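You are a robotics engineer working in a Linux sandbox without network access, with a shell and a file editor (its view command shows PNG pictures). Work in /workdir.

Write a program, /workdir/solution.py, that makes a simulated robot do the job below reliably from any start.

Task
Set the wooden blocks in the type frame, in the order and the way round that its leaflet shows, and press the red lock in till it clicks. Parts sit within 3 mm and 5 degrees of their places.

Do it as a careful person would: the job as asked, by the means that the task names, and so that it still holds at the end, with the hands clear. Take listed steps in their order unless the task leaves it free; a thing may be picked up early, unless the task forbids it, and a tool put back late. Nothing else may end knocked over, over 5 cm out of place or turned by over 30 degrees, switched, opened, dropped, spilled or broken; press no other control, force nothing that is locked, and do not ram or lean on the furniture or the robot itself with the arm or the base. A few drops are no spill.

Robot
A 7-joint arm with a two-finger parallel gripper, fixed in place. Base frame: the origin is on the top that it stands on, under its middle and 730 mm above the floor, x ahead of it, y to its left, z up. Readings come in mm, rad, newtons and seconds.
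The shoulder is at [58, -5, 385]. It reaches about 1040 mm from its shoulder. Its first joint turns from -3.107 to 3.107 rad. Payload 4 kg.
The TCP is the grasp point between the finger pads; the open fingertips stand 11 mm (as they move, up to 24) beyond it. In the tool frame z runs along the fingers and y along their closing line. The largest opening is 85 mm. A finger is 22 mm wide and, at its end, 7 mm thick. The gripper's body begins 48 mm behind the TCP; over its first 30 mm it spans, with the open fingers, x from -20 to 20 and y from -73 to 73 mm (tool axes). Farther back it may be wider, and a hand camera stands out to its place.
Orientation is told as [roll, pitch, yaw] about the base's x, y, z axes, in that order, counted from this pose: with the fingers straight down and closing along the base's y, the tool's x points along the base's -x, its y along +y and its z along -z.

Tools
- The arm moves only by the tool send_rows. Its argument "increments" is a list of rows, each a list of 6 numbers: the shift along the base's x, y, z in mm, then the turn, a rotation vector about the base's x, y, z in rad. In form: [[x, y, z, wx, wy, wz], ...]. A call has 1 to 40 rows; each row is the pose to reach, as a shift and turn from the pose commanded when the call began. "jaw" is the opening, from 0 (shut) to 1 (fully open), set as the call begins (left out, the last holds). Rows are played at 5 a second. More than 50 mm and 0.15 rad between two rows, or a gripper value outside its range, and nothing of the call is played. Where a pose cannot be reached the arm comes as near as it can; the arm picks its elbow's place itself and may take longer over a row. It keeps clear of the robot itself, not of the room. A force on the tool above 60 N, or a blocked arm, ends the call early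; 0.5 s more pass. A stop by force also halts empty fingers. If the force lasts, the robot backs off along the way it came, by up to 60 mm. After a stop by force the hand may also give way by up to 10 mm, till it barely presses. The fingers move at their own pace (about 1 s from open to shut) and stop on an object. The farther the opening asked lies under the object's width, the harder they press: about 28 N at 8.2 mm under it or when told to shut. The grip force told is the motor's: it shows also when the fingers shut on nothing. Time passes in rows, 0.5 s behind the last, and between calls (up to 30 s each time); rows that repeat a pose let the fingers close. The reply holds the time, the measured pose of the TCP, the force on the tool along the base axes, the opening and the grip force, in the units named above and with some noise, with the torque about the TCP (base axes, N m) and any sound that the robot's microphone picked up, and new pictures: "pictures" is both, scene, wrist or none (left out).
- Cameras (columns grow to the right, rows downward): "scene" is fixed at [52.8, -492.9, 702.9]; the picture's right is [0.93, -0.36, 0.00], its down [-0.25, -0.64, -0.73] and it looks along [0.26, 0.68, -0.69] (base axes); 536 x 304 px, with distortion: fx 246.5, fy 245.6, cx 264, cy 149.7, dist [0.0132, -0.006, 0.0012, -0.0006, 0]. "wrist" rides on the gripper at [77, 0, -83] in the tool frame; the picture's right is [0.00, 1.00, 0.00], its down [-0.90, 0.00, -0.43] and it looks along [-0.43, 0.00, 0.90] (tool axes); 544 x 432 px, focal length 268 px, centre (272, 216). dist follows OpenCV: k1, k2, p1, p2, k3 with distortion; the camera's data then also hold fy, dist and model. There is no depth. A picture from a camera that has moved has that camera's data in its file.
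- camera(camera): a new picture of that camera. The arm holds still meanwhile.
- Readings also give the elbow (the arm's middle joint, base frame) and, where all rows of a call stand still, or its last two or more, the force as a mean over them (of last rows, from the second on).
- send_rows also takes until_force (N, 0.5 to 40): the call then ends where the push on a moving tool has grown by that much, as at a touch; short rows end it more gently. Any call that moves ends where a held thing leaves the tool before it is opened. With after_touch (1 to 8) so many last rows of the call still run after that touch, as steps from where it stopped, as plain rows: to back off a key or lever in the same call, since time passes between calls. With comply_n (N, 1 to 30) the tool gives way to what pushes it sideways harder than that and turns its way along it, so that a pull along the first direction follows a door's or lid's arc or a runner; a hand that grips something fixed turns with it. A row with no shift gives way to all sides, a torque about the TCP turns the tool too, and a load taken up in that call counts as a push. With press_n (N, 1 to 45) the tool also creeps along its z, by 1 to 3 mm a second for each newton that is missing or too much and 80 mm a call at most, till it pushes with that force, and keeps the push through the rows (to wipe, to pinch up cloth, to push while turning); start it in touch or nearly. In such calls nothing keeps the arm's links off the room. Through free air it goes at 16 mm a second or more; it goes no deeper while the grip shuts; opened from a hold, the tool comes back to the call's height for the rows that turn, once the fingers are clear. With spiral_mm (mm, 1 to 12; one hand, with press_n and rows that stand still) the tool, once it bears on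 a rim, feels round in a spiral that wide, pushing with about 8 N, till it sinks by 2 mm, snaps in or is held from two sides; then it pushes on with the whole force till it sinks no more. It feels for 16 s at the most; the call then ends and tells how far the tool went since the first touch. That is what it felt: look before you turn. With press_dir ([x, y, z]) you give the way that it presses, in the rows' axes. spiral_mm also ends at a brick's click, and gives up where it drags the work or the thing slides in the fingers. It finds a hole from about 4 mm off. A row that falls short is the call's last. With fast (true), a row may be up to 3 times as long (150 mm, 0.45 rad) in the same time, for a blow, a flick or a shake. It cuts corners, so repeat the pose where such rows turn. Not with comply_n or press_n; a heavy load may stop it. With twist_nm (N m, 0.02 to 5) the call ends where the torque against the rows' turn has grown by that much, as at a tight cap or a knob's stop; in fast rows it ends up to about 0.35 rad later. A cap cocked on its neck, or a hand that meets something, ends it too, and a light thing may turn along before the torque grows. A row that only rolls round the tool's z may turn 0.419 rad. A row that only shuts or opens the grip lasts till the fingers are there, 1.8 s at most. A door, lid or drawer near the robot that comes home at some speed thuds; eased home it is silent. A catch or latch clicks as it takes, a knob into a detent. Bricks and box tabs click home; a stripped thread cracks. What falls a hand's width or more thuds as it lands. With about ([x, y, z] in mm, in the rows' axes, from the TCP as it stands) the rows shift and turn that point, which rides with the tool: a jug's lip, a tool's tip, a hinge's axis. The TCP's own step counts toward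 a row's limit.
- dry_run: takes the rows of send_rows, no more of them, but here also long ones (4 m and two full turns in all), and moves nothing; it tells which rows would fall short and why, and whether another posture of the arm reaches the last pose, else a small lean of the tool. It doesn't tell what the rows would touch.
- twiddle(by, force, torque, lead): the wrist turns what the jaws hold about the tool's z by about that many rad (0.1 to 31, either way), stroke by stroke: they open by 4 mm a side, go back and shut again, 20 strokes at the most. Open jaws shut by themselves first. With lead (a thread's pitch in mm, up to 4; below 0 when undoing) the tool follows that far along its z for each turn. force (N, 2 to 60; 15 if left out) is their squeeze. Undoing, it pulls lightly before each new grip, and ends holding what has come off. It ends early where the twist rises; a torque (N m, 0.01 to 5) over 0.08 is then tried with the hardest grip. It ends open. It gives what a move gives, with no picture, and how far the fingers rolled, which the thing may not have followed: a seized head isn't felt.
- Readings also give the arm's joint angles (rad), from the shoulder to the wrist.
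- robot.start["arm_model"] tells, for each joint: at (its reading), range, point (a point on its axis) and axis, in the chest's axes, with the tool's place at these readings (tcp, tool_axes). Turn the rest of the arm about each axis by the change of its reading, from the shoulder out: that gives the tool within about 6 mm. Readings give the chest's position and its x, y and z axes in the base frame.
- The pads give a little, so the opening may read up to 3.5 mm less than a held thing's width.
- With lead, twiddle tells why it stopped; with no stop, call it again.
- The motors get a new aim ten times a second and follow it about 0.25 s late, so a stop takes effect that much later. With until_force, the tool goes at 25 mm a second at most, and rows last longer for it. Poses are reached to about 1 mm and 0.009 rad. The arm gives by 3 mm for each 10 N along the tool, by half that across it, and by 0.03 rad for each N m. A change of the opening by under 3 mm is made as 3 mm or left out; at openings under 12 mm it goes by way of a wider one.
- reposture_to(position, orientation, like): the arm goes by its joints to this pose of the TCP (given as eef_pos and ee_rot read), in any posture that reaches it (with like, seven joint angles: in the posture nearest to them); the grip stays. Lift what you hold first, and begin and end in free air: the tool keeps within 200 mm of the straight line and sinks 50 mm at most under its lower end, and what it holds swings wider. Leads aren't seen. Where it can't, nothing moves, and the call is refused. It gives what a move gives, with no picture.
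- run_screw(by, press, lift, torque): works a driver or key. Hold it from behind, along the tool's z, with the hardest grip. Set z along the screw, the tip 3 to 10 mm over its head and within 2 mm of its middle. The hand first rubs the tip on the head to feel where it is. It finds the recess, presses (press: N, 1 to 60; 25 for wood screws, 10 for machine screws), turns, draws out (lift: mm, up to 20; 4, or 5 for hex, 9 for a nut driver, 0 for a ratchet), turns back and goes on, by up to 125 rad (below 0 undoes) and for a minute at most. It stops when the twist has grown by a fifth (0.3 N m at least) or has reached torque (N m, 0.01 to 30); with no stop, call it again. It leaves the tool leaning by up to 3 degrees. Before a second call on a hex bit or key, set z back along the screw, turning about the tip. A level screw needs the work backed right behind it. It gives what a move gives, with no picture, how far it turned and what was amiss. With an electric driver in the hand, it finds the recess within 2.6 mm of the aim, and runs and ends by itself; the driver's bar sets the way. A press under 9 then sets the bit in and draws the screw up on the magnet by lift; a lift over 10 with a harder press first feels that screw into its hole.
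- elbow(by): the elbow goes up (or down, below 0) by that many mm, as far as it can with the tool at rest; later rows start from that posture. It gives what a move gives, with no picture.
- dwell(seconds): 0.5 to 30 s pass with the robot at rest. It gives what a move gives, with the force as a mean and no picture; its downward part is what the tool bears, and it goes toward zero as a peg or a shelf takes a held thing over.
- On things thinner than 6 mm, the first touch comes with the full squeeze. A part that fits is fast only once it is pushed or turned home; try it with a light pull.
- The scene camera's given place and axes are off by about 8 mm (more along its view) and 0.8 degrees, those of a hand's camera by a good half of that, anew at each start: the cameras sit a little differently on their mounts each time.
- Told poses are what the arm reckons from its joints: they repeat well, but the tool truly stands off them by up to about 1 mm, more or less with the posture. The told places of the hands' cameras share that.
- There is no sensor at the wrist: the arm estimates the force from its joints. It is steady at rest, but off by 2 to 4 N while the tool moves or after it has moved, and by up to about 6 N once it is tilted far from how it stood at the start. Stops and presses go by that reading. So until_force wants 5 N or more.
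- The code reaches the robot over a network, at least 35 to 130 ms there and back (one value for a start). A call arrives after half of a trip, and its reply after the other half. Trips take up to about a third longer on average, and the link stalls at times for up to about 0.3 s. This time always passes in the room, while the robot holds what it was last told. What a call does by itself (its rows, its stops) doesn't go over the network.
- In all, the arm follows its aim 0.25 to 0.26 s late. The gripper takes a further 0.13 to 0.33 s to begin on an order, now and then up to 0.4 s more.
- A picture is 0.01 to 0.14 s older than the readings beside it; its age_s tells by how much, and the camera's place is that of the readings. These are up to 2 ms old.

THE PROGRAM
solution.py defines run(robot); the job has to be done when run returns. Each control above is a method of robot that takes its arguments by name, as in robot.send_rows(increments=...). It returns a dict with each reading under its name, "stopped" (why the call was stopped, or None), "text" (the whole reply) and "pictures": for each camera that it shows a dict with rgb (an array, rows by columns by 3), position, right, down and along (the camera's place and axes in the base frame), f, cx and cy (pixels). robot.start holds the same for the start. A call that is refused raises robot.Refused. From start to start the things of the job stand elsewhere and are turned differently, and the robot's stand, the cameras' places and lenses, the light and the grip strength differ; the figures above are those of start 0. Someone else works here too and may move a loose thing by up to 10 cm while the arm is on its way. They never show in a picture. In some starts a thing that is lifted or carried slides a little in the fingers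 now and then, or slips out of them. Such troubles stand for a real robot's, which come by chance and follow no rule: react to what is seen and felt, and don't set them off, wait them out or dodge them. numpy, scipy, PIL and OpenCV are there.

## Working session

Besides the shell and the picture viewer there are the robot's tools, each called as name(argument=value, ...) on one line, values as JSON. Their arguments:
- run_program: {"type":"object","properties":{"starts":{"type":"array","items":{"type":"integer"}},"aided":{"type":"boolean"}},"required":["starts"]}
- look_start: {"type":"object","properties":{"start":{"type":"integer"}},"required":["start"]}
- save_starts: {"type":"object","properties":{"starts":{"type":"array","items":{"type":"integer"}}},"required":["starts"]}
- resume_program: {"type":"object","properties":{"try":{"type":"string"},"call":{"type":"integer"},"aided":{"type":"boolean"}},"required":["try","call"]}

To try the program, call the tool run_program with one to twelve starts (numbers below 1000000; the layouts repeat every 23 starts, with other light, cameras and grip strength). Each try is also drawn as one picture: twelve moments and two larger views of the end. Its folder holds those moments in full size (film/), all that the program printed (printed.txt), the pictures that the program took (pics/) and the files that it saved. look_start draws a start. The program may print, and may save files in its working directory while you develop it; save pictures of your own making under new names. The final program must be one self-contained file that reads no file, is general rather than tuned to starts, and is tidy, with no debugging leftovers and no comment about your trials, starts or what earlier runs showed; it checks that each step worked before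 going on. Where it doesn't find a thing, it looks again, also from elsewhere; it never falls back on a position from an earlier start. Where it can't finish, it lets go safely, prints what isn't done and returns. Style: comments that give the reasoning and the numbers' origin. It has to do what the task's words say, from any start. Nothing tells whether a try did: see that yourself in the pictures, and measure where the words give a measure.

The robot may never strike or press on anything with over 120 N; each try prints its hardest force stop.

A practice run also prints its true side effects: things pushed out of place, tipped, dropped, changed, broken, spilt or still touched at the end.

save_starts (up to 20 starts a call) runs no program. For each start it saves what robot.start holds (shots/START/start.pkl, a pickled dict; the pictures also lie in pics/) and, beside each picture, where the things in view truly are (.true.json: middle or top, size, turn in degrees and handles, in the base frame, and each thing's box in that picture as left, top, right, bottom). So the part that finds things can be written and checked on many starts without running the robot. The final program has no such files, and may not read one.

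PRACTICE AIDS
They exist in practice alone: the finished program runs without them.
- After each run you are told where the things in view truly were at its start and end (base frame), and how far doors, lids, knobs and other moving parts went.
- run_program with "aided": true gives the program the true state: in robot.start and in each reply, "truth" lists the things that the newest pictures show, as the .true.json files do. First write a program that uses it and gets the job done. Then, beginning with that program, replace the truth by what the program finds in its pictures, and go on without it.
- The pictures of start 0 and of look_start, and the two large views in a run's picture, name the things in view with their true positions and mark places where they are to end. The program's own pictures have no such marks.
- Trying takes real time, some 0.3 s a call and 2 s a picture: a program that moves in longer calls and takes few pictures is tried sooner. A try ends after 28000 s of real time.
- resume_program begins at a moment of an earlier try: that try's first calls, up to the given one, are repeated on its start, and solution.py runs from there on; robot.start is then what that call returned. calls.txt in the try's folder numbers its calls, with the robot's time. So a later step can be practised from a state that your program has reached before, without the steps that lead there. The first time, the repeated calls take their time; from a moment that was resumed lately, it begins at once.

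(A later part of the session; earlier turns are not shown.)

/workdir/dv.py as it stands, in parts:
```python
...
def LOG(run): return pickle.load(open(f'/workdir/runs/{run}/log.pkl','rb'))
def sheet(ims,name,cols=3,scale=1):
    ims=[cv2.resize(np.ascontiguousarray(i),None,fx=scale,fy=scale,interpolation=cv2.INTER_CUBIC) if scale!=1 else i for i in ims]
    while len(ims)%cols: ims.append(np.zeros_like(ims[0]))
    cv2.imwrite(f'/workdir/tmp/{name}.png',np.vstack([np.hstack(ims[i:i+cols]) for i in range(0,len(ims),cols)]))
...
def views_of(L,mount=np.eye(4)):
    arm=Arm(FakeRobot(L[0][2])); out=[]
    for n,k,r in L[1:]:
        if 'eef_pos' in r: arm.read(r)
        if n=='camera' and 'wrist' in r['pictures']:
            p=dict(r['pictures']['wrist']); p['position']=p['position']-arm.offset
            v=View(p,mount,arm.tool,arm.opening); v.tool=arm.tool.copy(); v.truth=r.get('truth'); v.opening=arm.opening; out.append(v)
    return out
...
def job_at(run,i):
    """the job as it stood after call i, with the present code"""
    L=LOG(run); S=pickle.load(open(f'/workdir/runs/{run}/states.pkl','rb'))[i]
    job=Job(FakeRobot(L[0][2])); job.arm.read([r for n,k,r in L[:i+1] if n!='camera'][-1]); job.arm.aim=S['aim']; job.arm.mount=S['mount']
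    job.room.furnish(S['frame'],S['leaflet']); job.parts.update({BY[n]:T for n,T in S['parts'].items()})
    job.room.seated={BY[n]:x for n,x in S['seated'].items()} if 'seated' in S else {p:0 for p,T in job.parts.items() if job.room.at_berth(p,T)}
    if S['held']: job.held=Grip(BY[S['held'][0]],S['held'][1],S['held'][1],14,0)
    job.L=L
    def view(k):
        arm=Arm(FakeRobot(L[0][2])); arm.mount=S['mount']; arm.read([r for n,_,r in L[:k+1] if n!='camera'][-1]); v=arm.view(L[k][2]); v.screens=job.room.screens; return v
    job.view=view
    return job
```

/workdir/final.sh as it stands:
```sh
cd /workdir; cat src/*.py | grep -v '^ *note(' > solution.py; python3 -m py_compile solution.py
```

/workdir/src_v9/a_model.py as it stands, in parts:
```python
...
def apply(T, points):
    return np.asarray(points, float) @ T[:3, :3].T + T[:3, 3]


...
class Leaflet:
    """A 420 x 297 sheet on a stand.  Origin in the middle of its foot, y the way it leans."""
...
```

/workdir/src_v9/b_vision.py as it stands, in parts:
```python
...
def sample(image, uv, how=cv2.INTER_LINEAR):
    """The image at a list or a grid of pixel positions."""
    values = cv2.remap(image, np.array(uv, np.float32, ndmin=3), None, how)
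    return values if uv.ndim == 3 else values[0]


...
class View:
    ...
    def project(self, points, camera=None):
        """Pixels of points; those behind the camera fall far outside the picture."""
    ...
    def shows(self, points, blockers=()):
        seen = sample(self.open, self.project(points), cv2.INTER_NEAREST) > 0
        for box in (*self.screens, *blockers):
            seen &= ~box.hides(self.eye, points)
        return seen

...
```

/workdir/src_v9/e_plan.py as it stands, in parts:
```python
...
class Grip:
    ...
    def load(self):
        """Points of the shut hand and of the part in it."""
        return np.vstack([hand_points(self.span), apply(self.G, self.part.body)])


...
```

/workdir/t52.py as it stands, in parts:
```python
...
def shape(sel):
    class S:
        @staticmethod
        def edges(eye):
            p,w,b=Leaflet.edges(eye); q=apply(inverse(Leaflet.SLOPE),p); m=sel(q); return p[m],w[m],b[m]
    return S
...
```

run_program(starts=[219,220,221,222,223,224,225,226,227,228,229])

```text
start 219: the program ran to its end; ended at 325 s after 177 calls; force stops 0; side effects: none; picture: runs/039_start219/film.png
truly, at the start (base frame, mm): drop block middle [658.0, 211.0, 12.0], turned -135.0 degrees; letter t block middle [583.0, 149.0, 12.0], turned 12.0 degrees; letter n block middle [583.0, 262.0, 12.0], turned 50.0 degrees; letter i block middle [382.0, -8.0, 12.0], turned 150.0 degrees; letter r block middle [502.0, 333.0, 12.0], turned -76.0 degrees; letter p block middle [402.0, -132.0, 12.0], turned 179.0 degrees; leaf block middle [374.0, 246.0, 12.0], turned -116.0 degrees; red lock middle [484.0, -25.0, 10.0], turned 103.0 degrees; type leaflet middle [290.0, 399.0, 133.0], turned 48.0 degrees
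truly, at the end (base frame, mm): drop block middle [325.0, 21.0, 20.0], turned 45.0 degrees; letter t block middle [346.0, 41.0, 20.0], turned 45.0 degrees; letter n block middle [371.0, 67.0, 20.0], turned 45.0 degrees; letter i block middle [391.0, 88.0, 20.0], turned -135.0 degrees; letter r block middle [411.0, 108.0, 20.0], turned 45.0 degrees; letter p block middle [436.0, 133.0, 20.0], turned 45.0 degrees; leaf block middle [464.0, 161.0, 20.0], turned 45.0 degrees; red lock middle [489.0, 185.0, 18.0], turned -135.0 degrees; type leaflet middle [290.0, 399.0, 133.0], turned 48.0 degrees; scrap tray middle [721.0, 417.0, 13.0], turned 45.0 degrees

start 220: the program ran to its end; ended at 338 s after 197 calls; force stops 0; side effects: none; picture: runs/039_start220/film.png
truly, at the start (base frame, mm): drop block middle [435.0, 322.0, 12.0], turned 54.0 degrees; letter t block middle [553.0, 372.0, 12.0], turned -95.0 degrees; letter n block middle [352.0, 255.0, 12.0], turned 95.0 degrees; letter i block middle [240.0, -16.0, 12.0], turned -93.0 degrees; letter r block middle [481.0, 130.0, 12.0], turned -35.0 degrees; letter p block middle [190.0, -88.0, 12.0], turned -83.0 degrees; leaf block middle [416.0, 3.0, 12.0], turned 101.0 degrees; red lock middle [571.0, 202.0, 10.0], turned 3.0 degrees; type leaflet middle [220.0, 342.0, 133.0], turned 57.0 degrees; scrap tray middle [686.0, 453.0, 13.0], turned 45.0 degrees
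truly, at the end (base frame, mm): drop block middle [289.0, 56.0, 20.0], turned 45.0 degrees; letter t block middle [310.0, 76.0, 20.0], turned 45.0 degrees; letter n block middle [335.0, 102.0, 20.0], turned 45.0 degrees; letter i block middle [356.0, 123.0, 20.0], turned -136.0 degrees; letter r block middle [376.0, 143.0, 20.0], turned 44.0 degrees; letter p block middle [401.0, 168.0, 20.0], turned 45.0 degrees; leaf block middle [429.0, 196.0, 20.0], turned 45.0 degrees; red lock middle [454.0, 221.0, 18.0], turned 45.0 degrees; type leaflet middle [220.0, 342.0, 133.0], turned 57.0 degrees; scrap tray middle [686.0, 453.0, 13.0], turned 45.0 degrees
truly, parts that move: kit box inner wall turns from 90 (shut) to 0 (open) degrees: 0 at the start, 0 to 0 on the way, 0 at the end; kit box wall top turns from 90 (shut) to 0 (open) degrees: -0 at the start, -0 to -0 on the way, -0 at the end; kit box front wall turns from 90 (shut) to 0 (open) degrees: -0 at the start, -0 to -0 on the way, -0 at the end; kit box left front ear turns from 90 (shut) to 0 (open) degrees: -0 at the start, -0 to -0 on the way, -0 at the end

start 221: the program ran to its end; ended at 336 s after 190 calls; force stops 0; side effects: none; picture: runs/039_start221/film.png
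truly, at the start (base frame, mm): drop block middle [598.0, -89.0, 12.0], turned -5.0 degrees; letter t block middle [274.0, -112.0, 12.0], turned -171.0 degrees; letter n block middle [388.0, -303.0, 12.0], turned -111.0 degrees; letter i block middle [109.0, -252.0, 12.0], turned 137.0 degrees; letter r block middle [509.0, -107.0, 12.0], turned 145.0 degrees; letter p block middle [176.0, -83.0, 12.0], turned 48.0 degrees; leaf block middle [145.0, -344.0, 12.0], turned 46.0 degrees; red lock middle [477.0, -345.0, 10.0], turned 160.0 degrees; pink ink middle [-155.0, -355.0, 14.0], turned 20.0 degrees
truly, at the end (base frame, mm): drop block middle [244.0, -215.0, 20.0], turned 0.0 degrees; letter t block middle [273.0, -215.0, 20.0], turned 0.0 degrees; letter n block middle [309.0, -215.0, 20.0], turned 0.0 degrees; letter i block middle [339.0, -215.0, 20.0], turned -180.0 degrees; letter r block middle [367.0, -215.0, 20.0], turned 0.0 degrees; letter p block middle [403.0, -216.0, 20.0], turned 0.0 degrees; leaf block middle [442.0, -216.0, 20.0], turned 0.0 degrees; red lock middle [477.0, -215.0, 18.0], turned -180.0 degrees; type leaflet middle [413.0, 91.0, 133.0], turned -2.0 degrees
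truly, parts that move: kit box inner wall turns from 90 (shut) to 0 (open) degrees: 0 at the start, 0 to 0 on the way, 0 at the end; kit box wall top turns from 90 (shut) to 0 (open) degrees: -0 at the start, -0 to -0 on the way, -0 at the end; kit box front wall turns from 90 (shut) to 0 (open) degrees: -0 at the start, -0 to -0 on the way, -0 at the end; kit box left front ear turns from 90 (shut) to 0 (open) degrees: -0 at the start, -0 to -0 on the way, -0 at the end

start 222: the program ran to its end; ended at 308 s after 170 calls; force stops 0; side effects: none; picture: runs/039_start222/film.png
truly, at the start (base frame, mm): drop block middle [629.0, 160.0, 12.0], turned 146.0 degrees; letter t block middle [576.0, 397.0, 12.0], turned 75.0 degrees; letter n block middle [500.0, 79.0, 12.0], turned 49.0 degrees; letter i block middle [348.0, -15.0, 12.0], turned -81.0 degrees; letter r block middle [505.0, -18.0, 12.0], turned -43.0 degrees; letter p block middle [274.0, 180.0, 12.0], turned -145.0 degrees; leaf block middle [296.0, -93.0, 12.0], turned 93.0 degrees; red lock middle [466.0, 340.0, 10.0], turned -151.0 degrees
truly, at the end (base frame, mm): drop block middle [289.0, 56.0, 20.0], turned 45.0 degrees; letter t block middle [310.0, 77.0, 20.0], turned 45.0 degrees; letter n block middle [335.0, 102.0, 20.0], turned 45.0 degrees; letter i block middle [356.0, 123.0, 20.0], turned 45.0 degrees; letter r block middle [376.0, 142.0, 20.0], turned 45.0 degrees; letter p block middle [401.0, 167.0, 20.0], turned 45.0 degrees; leaf block middle [428.0, 195.0, 20.0], turned 45.0 degrees; red lock middle [454.0, 221.0, 18.0], turned -135.0 degrees; type leaflet middle [221.0, 332.0, 133.0], turned 54.0 degrees; scrap tray middle [686.0,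 453.0, 13.0], turned 45.0 degrees
truly, parts that move: kit box inner wall turns from 90 (shut) to 0 (open) degrees: 0 at the start, 0 to 0 on the way, 0 at the end; kit box wall top turns from 90 (shut) to 0 (open) degrees: -0 at the start, -0 to -0 on the way, -0 at the end

start 223: the program ran to its end; ended at 320 s after 176 calls; force stops 0; side effects: none; picture: runs/039_start223/film.png
truly, at the start (base frame, mm): drop block middle [632.0, -323.0, 12.0], turned 179.0 degrees; letter t block middle [452.0, -346.0, 12.0], turned 78.0 degrees; letter n block middle [320.0, -143.0, 12.0], turned 76.0 degrees; letter i block middle [77.0, -368.0, 12.0], turned -61.0 degrees; letter r block middle [157.0, -230.0, 12.0], turned -153.0 degrees; letter p block middle [323.0, -342.0, 12.0], turned 101.0 degrees; leaf block middle [174.0, -315.0, 12.0], turned -3.0 degrees; red lock middle [565.0, -106.0, 10.0], turned 13.0 degrees; blue ink middle [-65.0, -335.0, 14.0], turned 20.0 degrees
truly, at the end (base frame, mm): drop block middle [244.0, -215.0, 20.0], turned 0.0 degrees; letter t block middle [273.0, -215.0, 20.0], turned 0.0 degrees; letter n block middle [309.0, -215.0, 20.0], turned 180.0 degrees; letter i block middle [338.0, -216.0, 20.0], turned 0.0 degrees; letter r block middle [366.0, -215.0, 20.0], turned 0.0 degrees; letter p block middle [402.0, -215.0, 20.0], turned 0.0 degrees; leaf block middle [441.0, -215.0, 20.0], turned 0.0 degrees; red lock middle [477.0, -215.0, 18.0], turned 0.0 degrees; type leaflet middle [384.0, 78.0, 133.0], turned 7.0 degrees; scrap tray middle [805.0, -215.0, 13.0], turned 0.0 degrees
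truly, parts that move: kit box inner wall turns from 90 (shut) to 0 (open) degrees: 0 at the start, 0 to 0 on the way, 0 at the end; kit box wall top turns from 90 (shut) to 0 (open) degrees: -0 at the start, -0 to -0 on the way, -0 at the end; kit box left front ear turns from 90 (shut) to 0 (open) degrees: -0 at the start, -0 to -0 on the way, -0 at the end; kit box front wall turns from 90 (shut) to 0 (open) degrees: -0 at the start, -0 to -0 on the way, -0 at the end

start 224: the program ran to its end; ended at 287 s after 166 calls; force stops 0; side effects: none; picture: runs/039_start224/film.png
truly, at the start (base frame, mm): drop block middle [418.0, -399.0, 12.0], turned -122.0 degrees; letter t block middle [338.0, -300.0, 12.0], turned 137.0 degrees; letter n block middle [276.0, -394.0, 12.0], turned -4.0 degrees; letter i block middle [437.0, -104.0, 12.0], turned -32.0 degrees; letter r block middle [658.0, -212.0, 12.0], turned 0.0 degrees; letter p block middle [248.0, -290.0, 12.0], turned -18.0 degrees; leaf block middle [52.0, -303.0, 12.0], turned 20.0 degrees; red lock middle [543.0, -91.0, 10.0], turned -6.0 degrees; type leaflet middle [429.0, 87.0, 133.0], turned -10.0 degrees
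truly, at the end (base frame, mm): drop block middle [244.0, -215.0, 20.0], turned 0.0 degrees; letter t block middle [273.0, -215.0, 20.0], turned 0.0 degrees; letter n block middle [309.0, -215.0, 20.0], turned 0.0 degrees; letter i block middle [338.0, -215.0, 20.0], turned 0.0 degrees; letter r block middle [366.0, -215.0, 20.0], turned 0.0 degrees; letter p block middle [402.0, -215.0, 20.0], turned 0.0 degrees; leaf block middle [441.0, -215.0, 20.0], turned 0.0 degrees; red lock middle [477.0, -215.0, 18.0], turned 0.0 degrees; type leaflet middle [429.0, 87.0, 133.0], turned -10.0 degrees; scrap tray middle [805.0, -215.0, 13.0], turned 0.0 degrees
truly, parts that move: kit box inner wall turns from 90 (shut) to 0 (open) degrees: 0 at the start, 0 to 0 on the way, 0 at the end; kit box wall top turns from 90 (shut) to 0 (open) degrees: -0 at the start, -0 to -0 on the way, -0 at the end; kit box left front ear turns from 90 (shut) to 0 (open) degrees: -0 at the start, -0 to -0 on the way, -0 at the end; kit box front wall turns from 90 (shut) to 0 (open) degrees: -0 at the start, -0 to -0 on the way, -0 at the end

start 225: the program ran to its end; ended at 295 s after 158 calls; force stops 0; side effects: none; picture: runs/039_start225/film.png
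truly, at the start (base frame, mm): drop block middle [485.0, 140.0, 12.0], turned 50.0 degrees; letter t block middle [415.0, 274.0, 12.0], turned -105.0 degrees; letter n block middle [342.0, -126.0, 12.0], turned 25.0 degrees; letter i block middle [467.0, 43.0, 12.0], turned 178.0 degrees; letter r block middle [487.0, 390.0, 12.0], turned 21.0 degrees; letter p block middle [406.0, -32.0, 12.0], turned 82.0 degrees; leaf block middle [292.0, 224.0, 12.0], turned 54.0 degrees; red lock middle [585.0, 311.0, 10.0], turned 145.0 degrees; type leaflet middle [172.0, 460.0, 133.0], turned 45.0 degrees
truly, at the end (base frame, mm): drop block middle [254.0, 21.0, 20.0], turned 45.0 degrees; letter t block middle [275.0, 42.0, 20.0], turned 45.0 degrees; letter n block middle [300.0, 67.0, 20.0], turned 45.0 degrees; letter i block middle [321.0, 88.0, 20.0], turned -135.0 degrees; letter r block middle [341.0, 108.0, 20.0], turned 45.0 degrees; letter p block middle [366.0, 133.0, 20.0], turned 45.0 degrees; leaf block middle [393.0, 161.0, 20.0], turned 45.0 degrees; red lock middle [419.0, 185.0, 18.0], turned -135.0 degrees; scrap tray middle [650.0, 417.0, 13.0], turned 45.0 degrees; type leaflet middle [172.0, 460.0, 133.0], turned 45.0 degrees

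start 226: the program ran to its end; ended at 541 s after 257 calls; force stops 0; side effects: none; picture: runs/039_start226/film.png
truly, at the start (base frame, mm): drop block middle [366.0, 445.0, 12.0], turned -26.0 degrees; letter t block middle [41.0, 343.0, 12.0], turned 22.0 degrees; letter n block middle [276.0, 130.0, 12.0], turned 140.0 degrees; letter i block middle [-103.0, 178.0, 12.0], turned 41.0 degrees; letter r block middle [222.0, 468.0, 12.0], turned -150.0 degrees; letter p block middle [146.0, 156.0, 12.0], turned 55.0 degrees; leaf block middle [335.0, 258.0, 12.0], turned 154.0 degrees; red lock middle [395.0, 370.0, 10.0], turned -165.0 degrees; scrap tray middle [438.0, 559.0, 13.0], turned 45.0 degrees
truly, at the end (base frame, mm): drop block middle [42.0, 162.0, 20.0], turned 45.0 degrees; letter t block middle [63.0, 183.0, 20.0], turned 45.0 degrees; letter n block middle [88.0, 208.0, 20.0], turned -135.0 degrees; letter i block middle [108.0, 229.0, 20.0], turned 45.0 degrees; letter r block middle [128.0, 248.0, 20.0], turned 45.0 degrees; letter p block middle [153.0, 273.0, 20.0], turned 45.0 degrees; leaf block middle [181.0, 301.0, 20.0], turned 46.0 degrees; red lock middle [206.0, 327.0, 18.0], turned -135.0 degrees; scrap tray middle [438.0, 559.0, 13.0], turned 45.0 degrees; type leaflet middle [-162.0, 401.0, 133.0], turned 52.0 degrees
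truly, parts that move: kit box inner wall turns from 90 (shut) to 0 (open) degrees: 0 at the start, 0 to 0 on the way, 0 at the end

start 227: the program ran to its end; ended at 358 s after 198 calls; force stops 0; side effects: none; picture: runs/039_start227/film.png
truly, at the start (base frame, mm): drop block middle [637.0, -259.0, 12.0], turned 149.0 degrees; letter t block middle [619.0, -174.0, 12.0], turned -61.0 degrees; letter n block middle [448.0, -343.0, 12.0], turned -61.0 degrees; letter i block middle [298.0, -144.0, 12.0], turned -119.0 degrees; letter r block middle [376.0, -69.0, 12.0], turned 147.0 degrees; letter p block middle [162.0, -151.0, 12.0], turned -139.0 degrees; leaf block middle [273.0, -351.0, 12.0], turned 77.0 degrees; red lock middle [563.0, -379.0, 10.0], turned -67.0 degrees
truly, at the end (base frame, mm): drop block middle [245.0, -215.0, 20.0], turned 0.0 degrees; letter t block middle [274.0, -215.0, 20.0], turned 0.0 degrees; letter n block middle [309.0, -215.0, 20.0], turned 0.0 degrees; letter i block middle [339.0, -215.0, 20.0], turned 180.0 degrees; letter r block middle [367.0, -215.0, 20.0], turned 0.0 degrees; letter p block middle [402.0, -215.0, 20.0], turned 0.0 degrees; leaf block middle [441.0, -215.0, 20.0], turned 0.0 degrees; red lock middle [477.0, -215.0, 18.0], turned 0.0 degrees; type leaflet middle [438.0, 89.0, 133.0], turned 1.0 degrees; scrap tray middle [805.0, -215.0, 13.0], turned 0.0 degrees
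truly, parts that move: kit box inner wall turns from 90 (shut) to 0 (open) degrees: 0 at the start, 0 to 0 on the way, 0 at the end; kit box wall top turns from 90 (shut) to 0 (open) degrees: -0 at the start, -0 to -0 on the way, -0 at the end

start 228: the program ran to its end; ended at 350 s after 202 calls; force stops 0; side effects: none; picture: runs/039_start228/film.png
truly, at the start (base frame, mm): drop block middle [526.0, -331.0, 12.0], turned 35.0 degrees; letter t block middle [397.0, -152.0, 12.0], turned 94.0 degrees; letter n block middle [281.0, -122.0, 12.0], turned -72.0 degrees; letter i block middle [143.0, -228.0, 12.0], turned 119.0 degrees; letter r block middle [417.0, -319.0, 12.0], turned 139.0 degrees; letter p block middle [488.0, -124.0, 12.0], turned 37.0 degrees; leaf block middle [97.0, -347.0, 12.0], turned -48.0 degrees; red lock middle [652.0, -131.0, 10.0], turned 89.0 degrees; type leaflet middle [374.0, 97.0, 133.0], turned 8.0 degrees; scrap tray middle [805.0, -215.0, 13.0], turned 0.0 degrees
truly, at the end (base frame, mm): drop block middle [244.0, -215.0, 20.0], turned 0.0 degrees; letter t block middle [273.0, -215.0, 20.0], turned 0.0 degrees; letter n block middle [309.0, -215.0, 20.0], turned 0.0 degrees; letter i block middle [339.0, -215.0, 20.0], turned -180.0 degrees; letter r block middle [367.0, -215.0, 20.0], turned 0.0 degrees; letter p block middle [402.0, -215.0, 20.0], turned 0.0 degrees; leaf block middle [442.0, -215.0, 20.0], turned 0.0 degrees; red lock middle [477.0, -215.0, 18.0], turned 180.0 degrees; type leaflet middle [374.0, 97.0, 133.0], turned 8.0 degrees; scrap tray middle [805.0, -215.0, 13.0], turned 0.0 degrees
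truly, parts that move: kit box inner wall turns from 90 (shut) to 0 (open) degrees: 0 at the start, 0 to 0 on the way, 0 at the end; kit box wall top turns from 90 (shut) to 0 (open) degrees: -0 at the start, -0 to -0 on the way, -0 at the end; kit box left front ear turns from 90 (shut) to 0 (open) degrees: -0 at the start, -0 to -0 on the way, -0 at the end; kit box front wall turns from 90 (shut) to 0 (open) degrees: -0 at the start, -0 to -0 on the way, -0 at the end

start 229: the program ran to its end; ended at 305 s after 171 calls; force stops 0; side effects: none; picture: runs/039_start229/film.png
truly, at the start (base frame, mm): drop block middle [669.0, -323.0, 12.0], turned -12.0 degrees; letter t block middle [678.0, -21.0, 12.0], turned 137.0 degrees; letter n block middle [286.0, -386.0, 12.0], turned -101.0 degrees; letter i block middle [112.0, -367.0, 12.0], turned 117.0 degrees; letter r block middle [431.0, -109.0, 12.0], turned 73.0 degrees; letter p block middle [290.0, -115.0, 12.0], turned 19.0 degrees; leaf block middle [81.0, -300.0, 12.0], turned 99.0 degrees; red lock middle [388.0, -384.0, 10.0], turned -27.0 degrees
truly, at the end (base frame, mm): drop block middle [244.0, -215.0, 20.0], turned 0.0 degrees; letter t block middle [273.0, -215.0, 20.0], turned 0.0 degrees; letter n block middle [309.0, -215.0, 20.0], turned 0.0 degrees; letter i block middle [339.0, -215.0, 20.0], turned -180.0 degrees; letter r block middle [367.0, -215.0, 20.0], turned 0.0 degrees; letter p block middle [402.0, -215.0, 20.0], turned 0.0 degrees; leaf block middle [442.0, -215.0, 20.0], turned 0.0 degrees; red lock middle [477.0, -215.0, 18.0], turned 0.0 degrees; type leaflet middle [369.0, 98.0, 133.0], turned 6.0 degrees; scrap tray middle [805.0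, -215.0, 13.0], turned 0.0 degrees
truly, parts that move: kit box inner wall turns from 90 (shut) to 0 (open) degrees: 0 at the start, 0 to 0 on the way, 0 at the end
```

View /workdir/runs/039_start225/film.png

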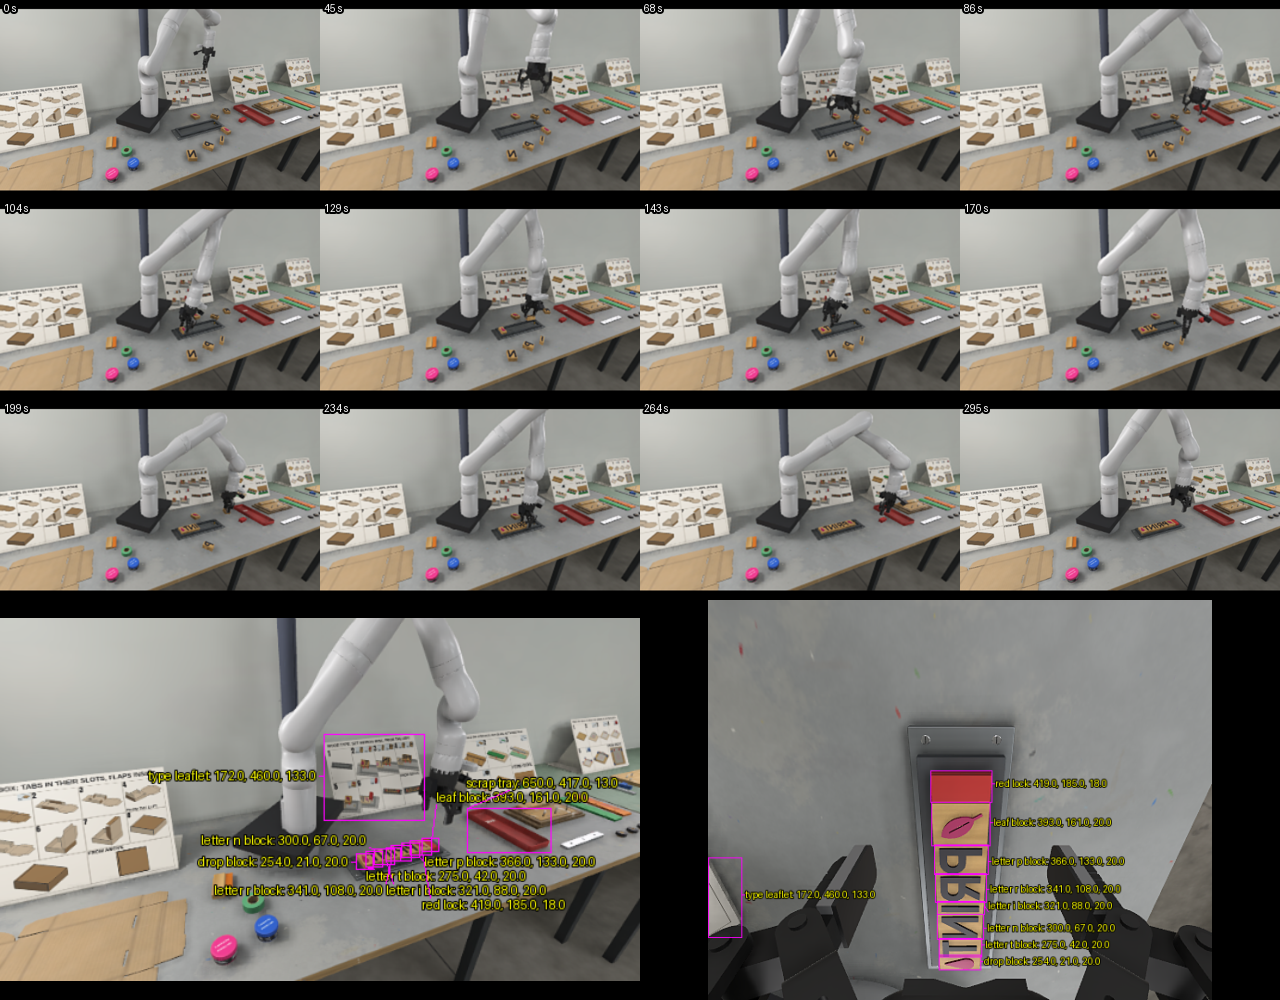

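```bash
cd /workdir; cat dv.py | head -40; grep -c 'LOST' runs/039_*/notes.txt; grep -h 'leant on\|thud' runs/039_*/notes.txt | cut -c1-250| head; python3 t46.py 039; grep -h pressed runs/039_*/notes.txt; cat runs/039_*/printed.txt | head
```

```text
import pickle,glob,sys,time
import numpy as np, cv2
np.set_printoptions(precision=2,suppress=True,linewidth=200)
for f in sorted(glob.glob('/workdir/src/*.py')): exec(compile(open(f).read(),f,'exec'),globals())
def LOG(run): return pickle.load(open(f'/workdir/runs/{run}/log.pkl','rb'))
def sheet(ims,name,cols=3,scale=1):
    ims=[cv2.resize(np.ascontiguousarray(i),None,fx=scale,fy=scale,interpolation=cv2.INTER_CUBIC) if scale!=1 else i for i in ims]
    while len(ims)%cols: ims.append(np.zeros_like(ims[0]))
    cv2.imwrite(f'/workdir/tmp/{name}.png',np.vstack([np.hstack(ims[i:i+cols]) for i in range(0,len(ims),cols)]))
class FakeRobot:
    def __init__(s,start): s.start=start
def views_of(L,mount=np.eye(4)):
    arm=Arm(FakeRobot(L[0][2])); out=[]
    for n,k,r in L[1:]:
        if 'eef_pos' in r: arm.read(r)
        if n=='camera' and 'wrist' in r['pictures']:
            p=dict(r['pictures']['wrist']); p['position']=p['position']-arm.offset
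            v=View(p,mount,arm.tool,arm.opening); v.tool=arm.tool.copy(); v.truth=r.get('truth'); v.opening=arm.opening; out.append(v)
    return out
NAMES={'drop block':'drop','letter t block':'T','letter n block':'N','letter i block':'I','letter r block':'R','letter p block':'P','leaf block':'leaf','red lock':'lock'}
BY={p.name:p for p in PARTS}
def truths(L):
    out={}
    for n,k,r in L:
        for t in r.get('truth') or []:
            out.setdefault(NAMES.get(t['name'],t['name']),t)
    return out
def tpose(t): return flat(t['centre'][0],t['centre'][1],BODY/2,np.radians(t['yaw']))
def draw(v,items,scale=1):
    im=cv2.resize(v.rgb[:,:,::-1].astype(np.uint8),None,fx=scale,fy=scale,interpolation=cv2.INTER_CUBIC)
    for shape,T,col in items:
        p=shape.edges(apply(inverse(T),v.eye))[0]
        for u in v.project(apply(T,p)):
            u=(u+0.5)*scale-0.5
            if abs(u).max()<5000: cv2.circle(im,tuple(int(round(a*16)) for a in u),8,col,-1,cv2.LINE_AA,4)
    return im
def note(*a): print(*a)
def pics(run,idx,name='a',cols=3,scale=1):
    L=LOG(run); sheet([L[i][2]['pictures']['wrist']['rgb'][:,:,::-1] for i in idx],name,cols,scale)
def cams(run): return [i for i,(n,k,r) in enumerate(LOG(run)) if n=='camera']
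runs/039_start219/notes.txt:0
runs/039_start220/notes.txt:1
runs/039_start221/notes.txt:0
runs/039_start222/notes.txt:0
runs/039_start223/notes.txt:0
runs/039_start224/notes.txt:1
runs/039_start225/notes.txt:0
runs/039_start226/notes.txt:0
runs/039_start227/notes.txt:2
runs/039_start228/notes.txt:3
runs/039_start229/notes.txt:0
039_start226 94 9 side -76>-210 z682 inplane 0.57>0.46 sideways -0.00>-0.00 j6 0.62>0.85 j5 1.04 j7 -1.05
039_start226 96 9 side -210>-262 z622 inplane 0.46>0.47 sideways -0.00>0.00 j6 0.85>1.07 j5 1.17 j7 0.01
039_start226 98 8 side -218>-248 z616 inplane 0.46>0.57 sideways 0.00>-0.00 j6 0.89>1.11 j5 1.12 j7 0.94
039_start226 104 9 side -186>-212 z680 inplane 0.56>0.46 sideways -0.00>-0.00 j6 0.85>0.86 j5 1.04 j7 0.01
039_start226 177 4 side -114>-170 z592 inplane 0.00>0.13 sideways 0.35>0.42 j6 0.00>0.17 j5 0.83 j7 -1.42
1594 [ 21.49  75.41 151.64 226.63]
pressed -0.9 snap
pressed -0.6 snap
pressed -0.4 snap
pressed 0.5 snap
pressed -0.3 snap
pressed -0.4 snap
pressed -0.4 snap
pressed -0.6 snap
pressed -0.5 snap
pressed -0.6 snap
pressed -0.5 snap
```

```bash
cd /workdir; export OMP_NUM_THREADS=1; cat > t60.py <<'EOF'
from dv import *
import os
ims=[]
for run in sorted(os.path.basename(p) for p in glob.glob('/workdir/runs/03[89]_*')):
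    L=LOG(run); S=pickle.load(open(f'/workdir/runs/{run}/states.pkl','rb')); st=S[max(S)]
    V=views_of(L,st['mount']); T=st['leaflet']@Leaflet.SLOPE
    xs=np.arange(-210,210,0.7); ys=np.arange(297,0,-0.7)
    g=apply(T,np.stack(np.broadcast_arrays(xs[None,:],ys[:,None],0.0),axis=-1))
    best=np.zeros(g.shape[:2]); out=np.zeros(g.shape,np.float32)
    for v in V:
        d=v.eye-g; r=np.linalg.norm(d,axis=2); q=(d@T[:3,2])/r**3*v.shows(g)
        m=q>best; out[m]=sample(v.rgb,v.project(g),cv2.INTER_CUBIC)[m]; best=np.maximum(best,q)
    im=np.clip(out[:,:,::-1],0,255).astype(np.uint8).copy(); cv2.putText(im,run[-3:],(5,20),0,0.7,(0,255,0),2); ims.append(im)
sheet(ims[:12],'lf1',3,0.8); sheet(ims[12:],'lf2',3,0.8)
EOF
timeout 500 python3 t60.py; ls tmp/*.png | wc -l; ls tmp | grep -i leaf
```

```text
18
```

View /workdir/tmp/lf1.png

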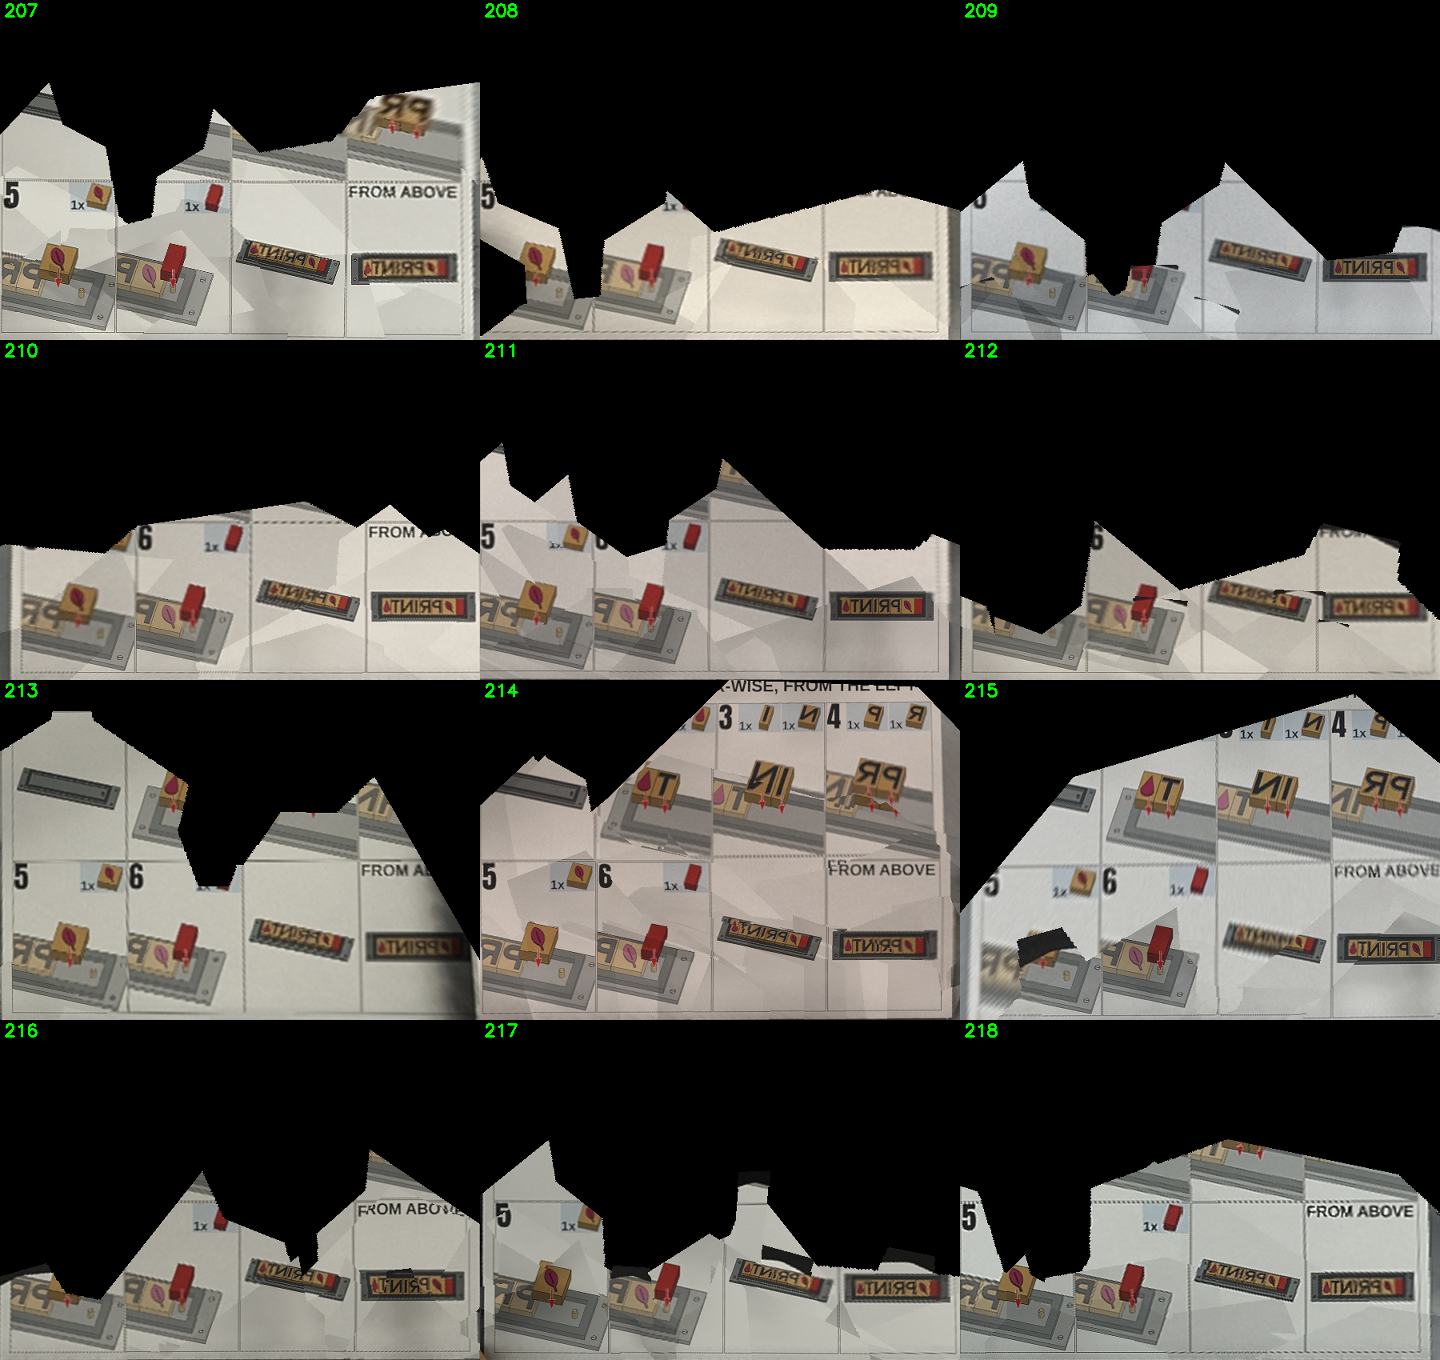

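View /workdir/tmp/lf2.png

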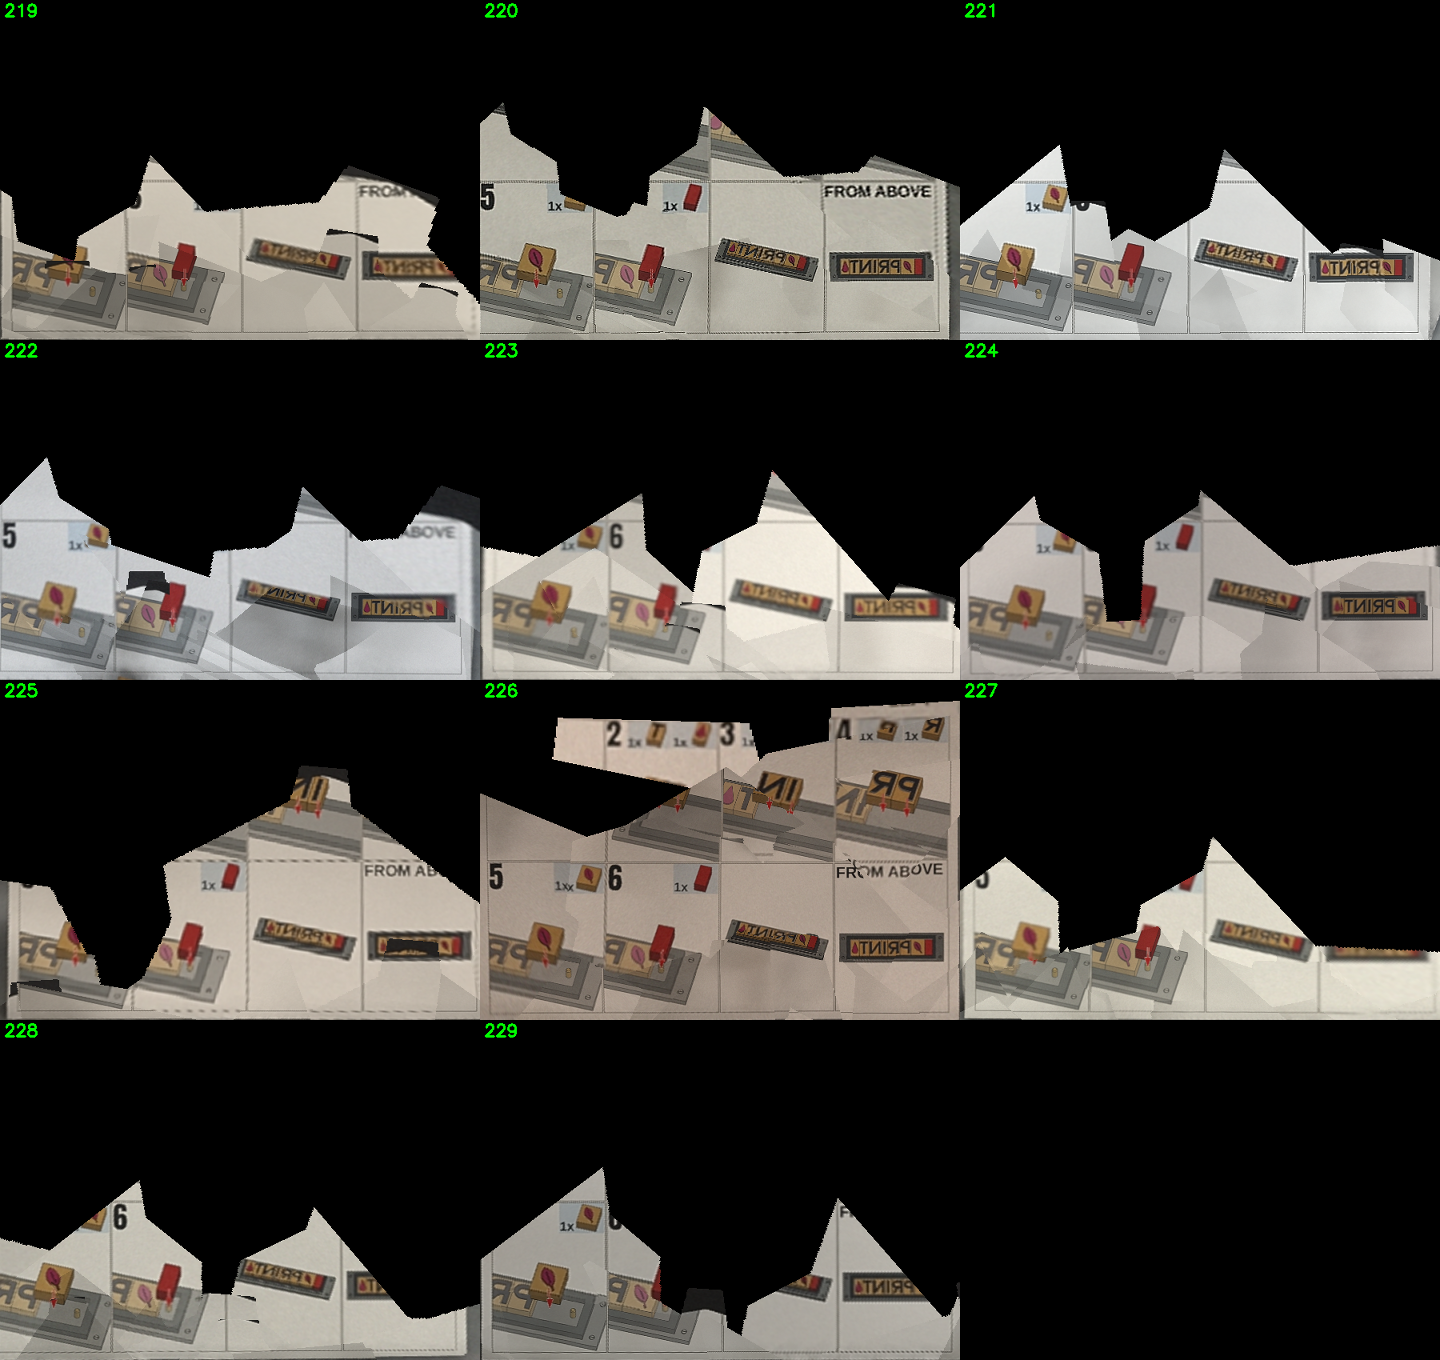

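```bash
cd /workdir; sh final.sh; python3 lint.py; cmp solution.py sol_final2.py && echo same; grep -l leaflet shots/19/pics/*.true.json shots/42/pics/*.true.json 2>/dev/null | head -2 | xargs -I{} python3 -c "
import json,sys
d=json.load(open('{}'))
d=d if isinstance(d,list) else d.get('things',d)
print([ (t['centre'],t['yaw']) for t in d if 'leaflet' in t['name']])"
```

```text
unused local snap {'row'}
unused local edges {'eye'}
undefined set()
lines 1953 longest 104 []
same
[([-162.0, 401.0, 133.0], 52.0)]
[([-162.0, 401.0, 133.0], 52.0)]
```

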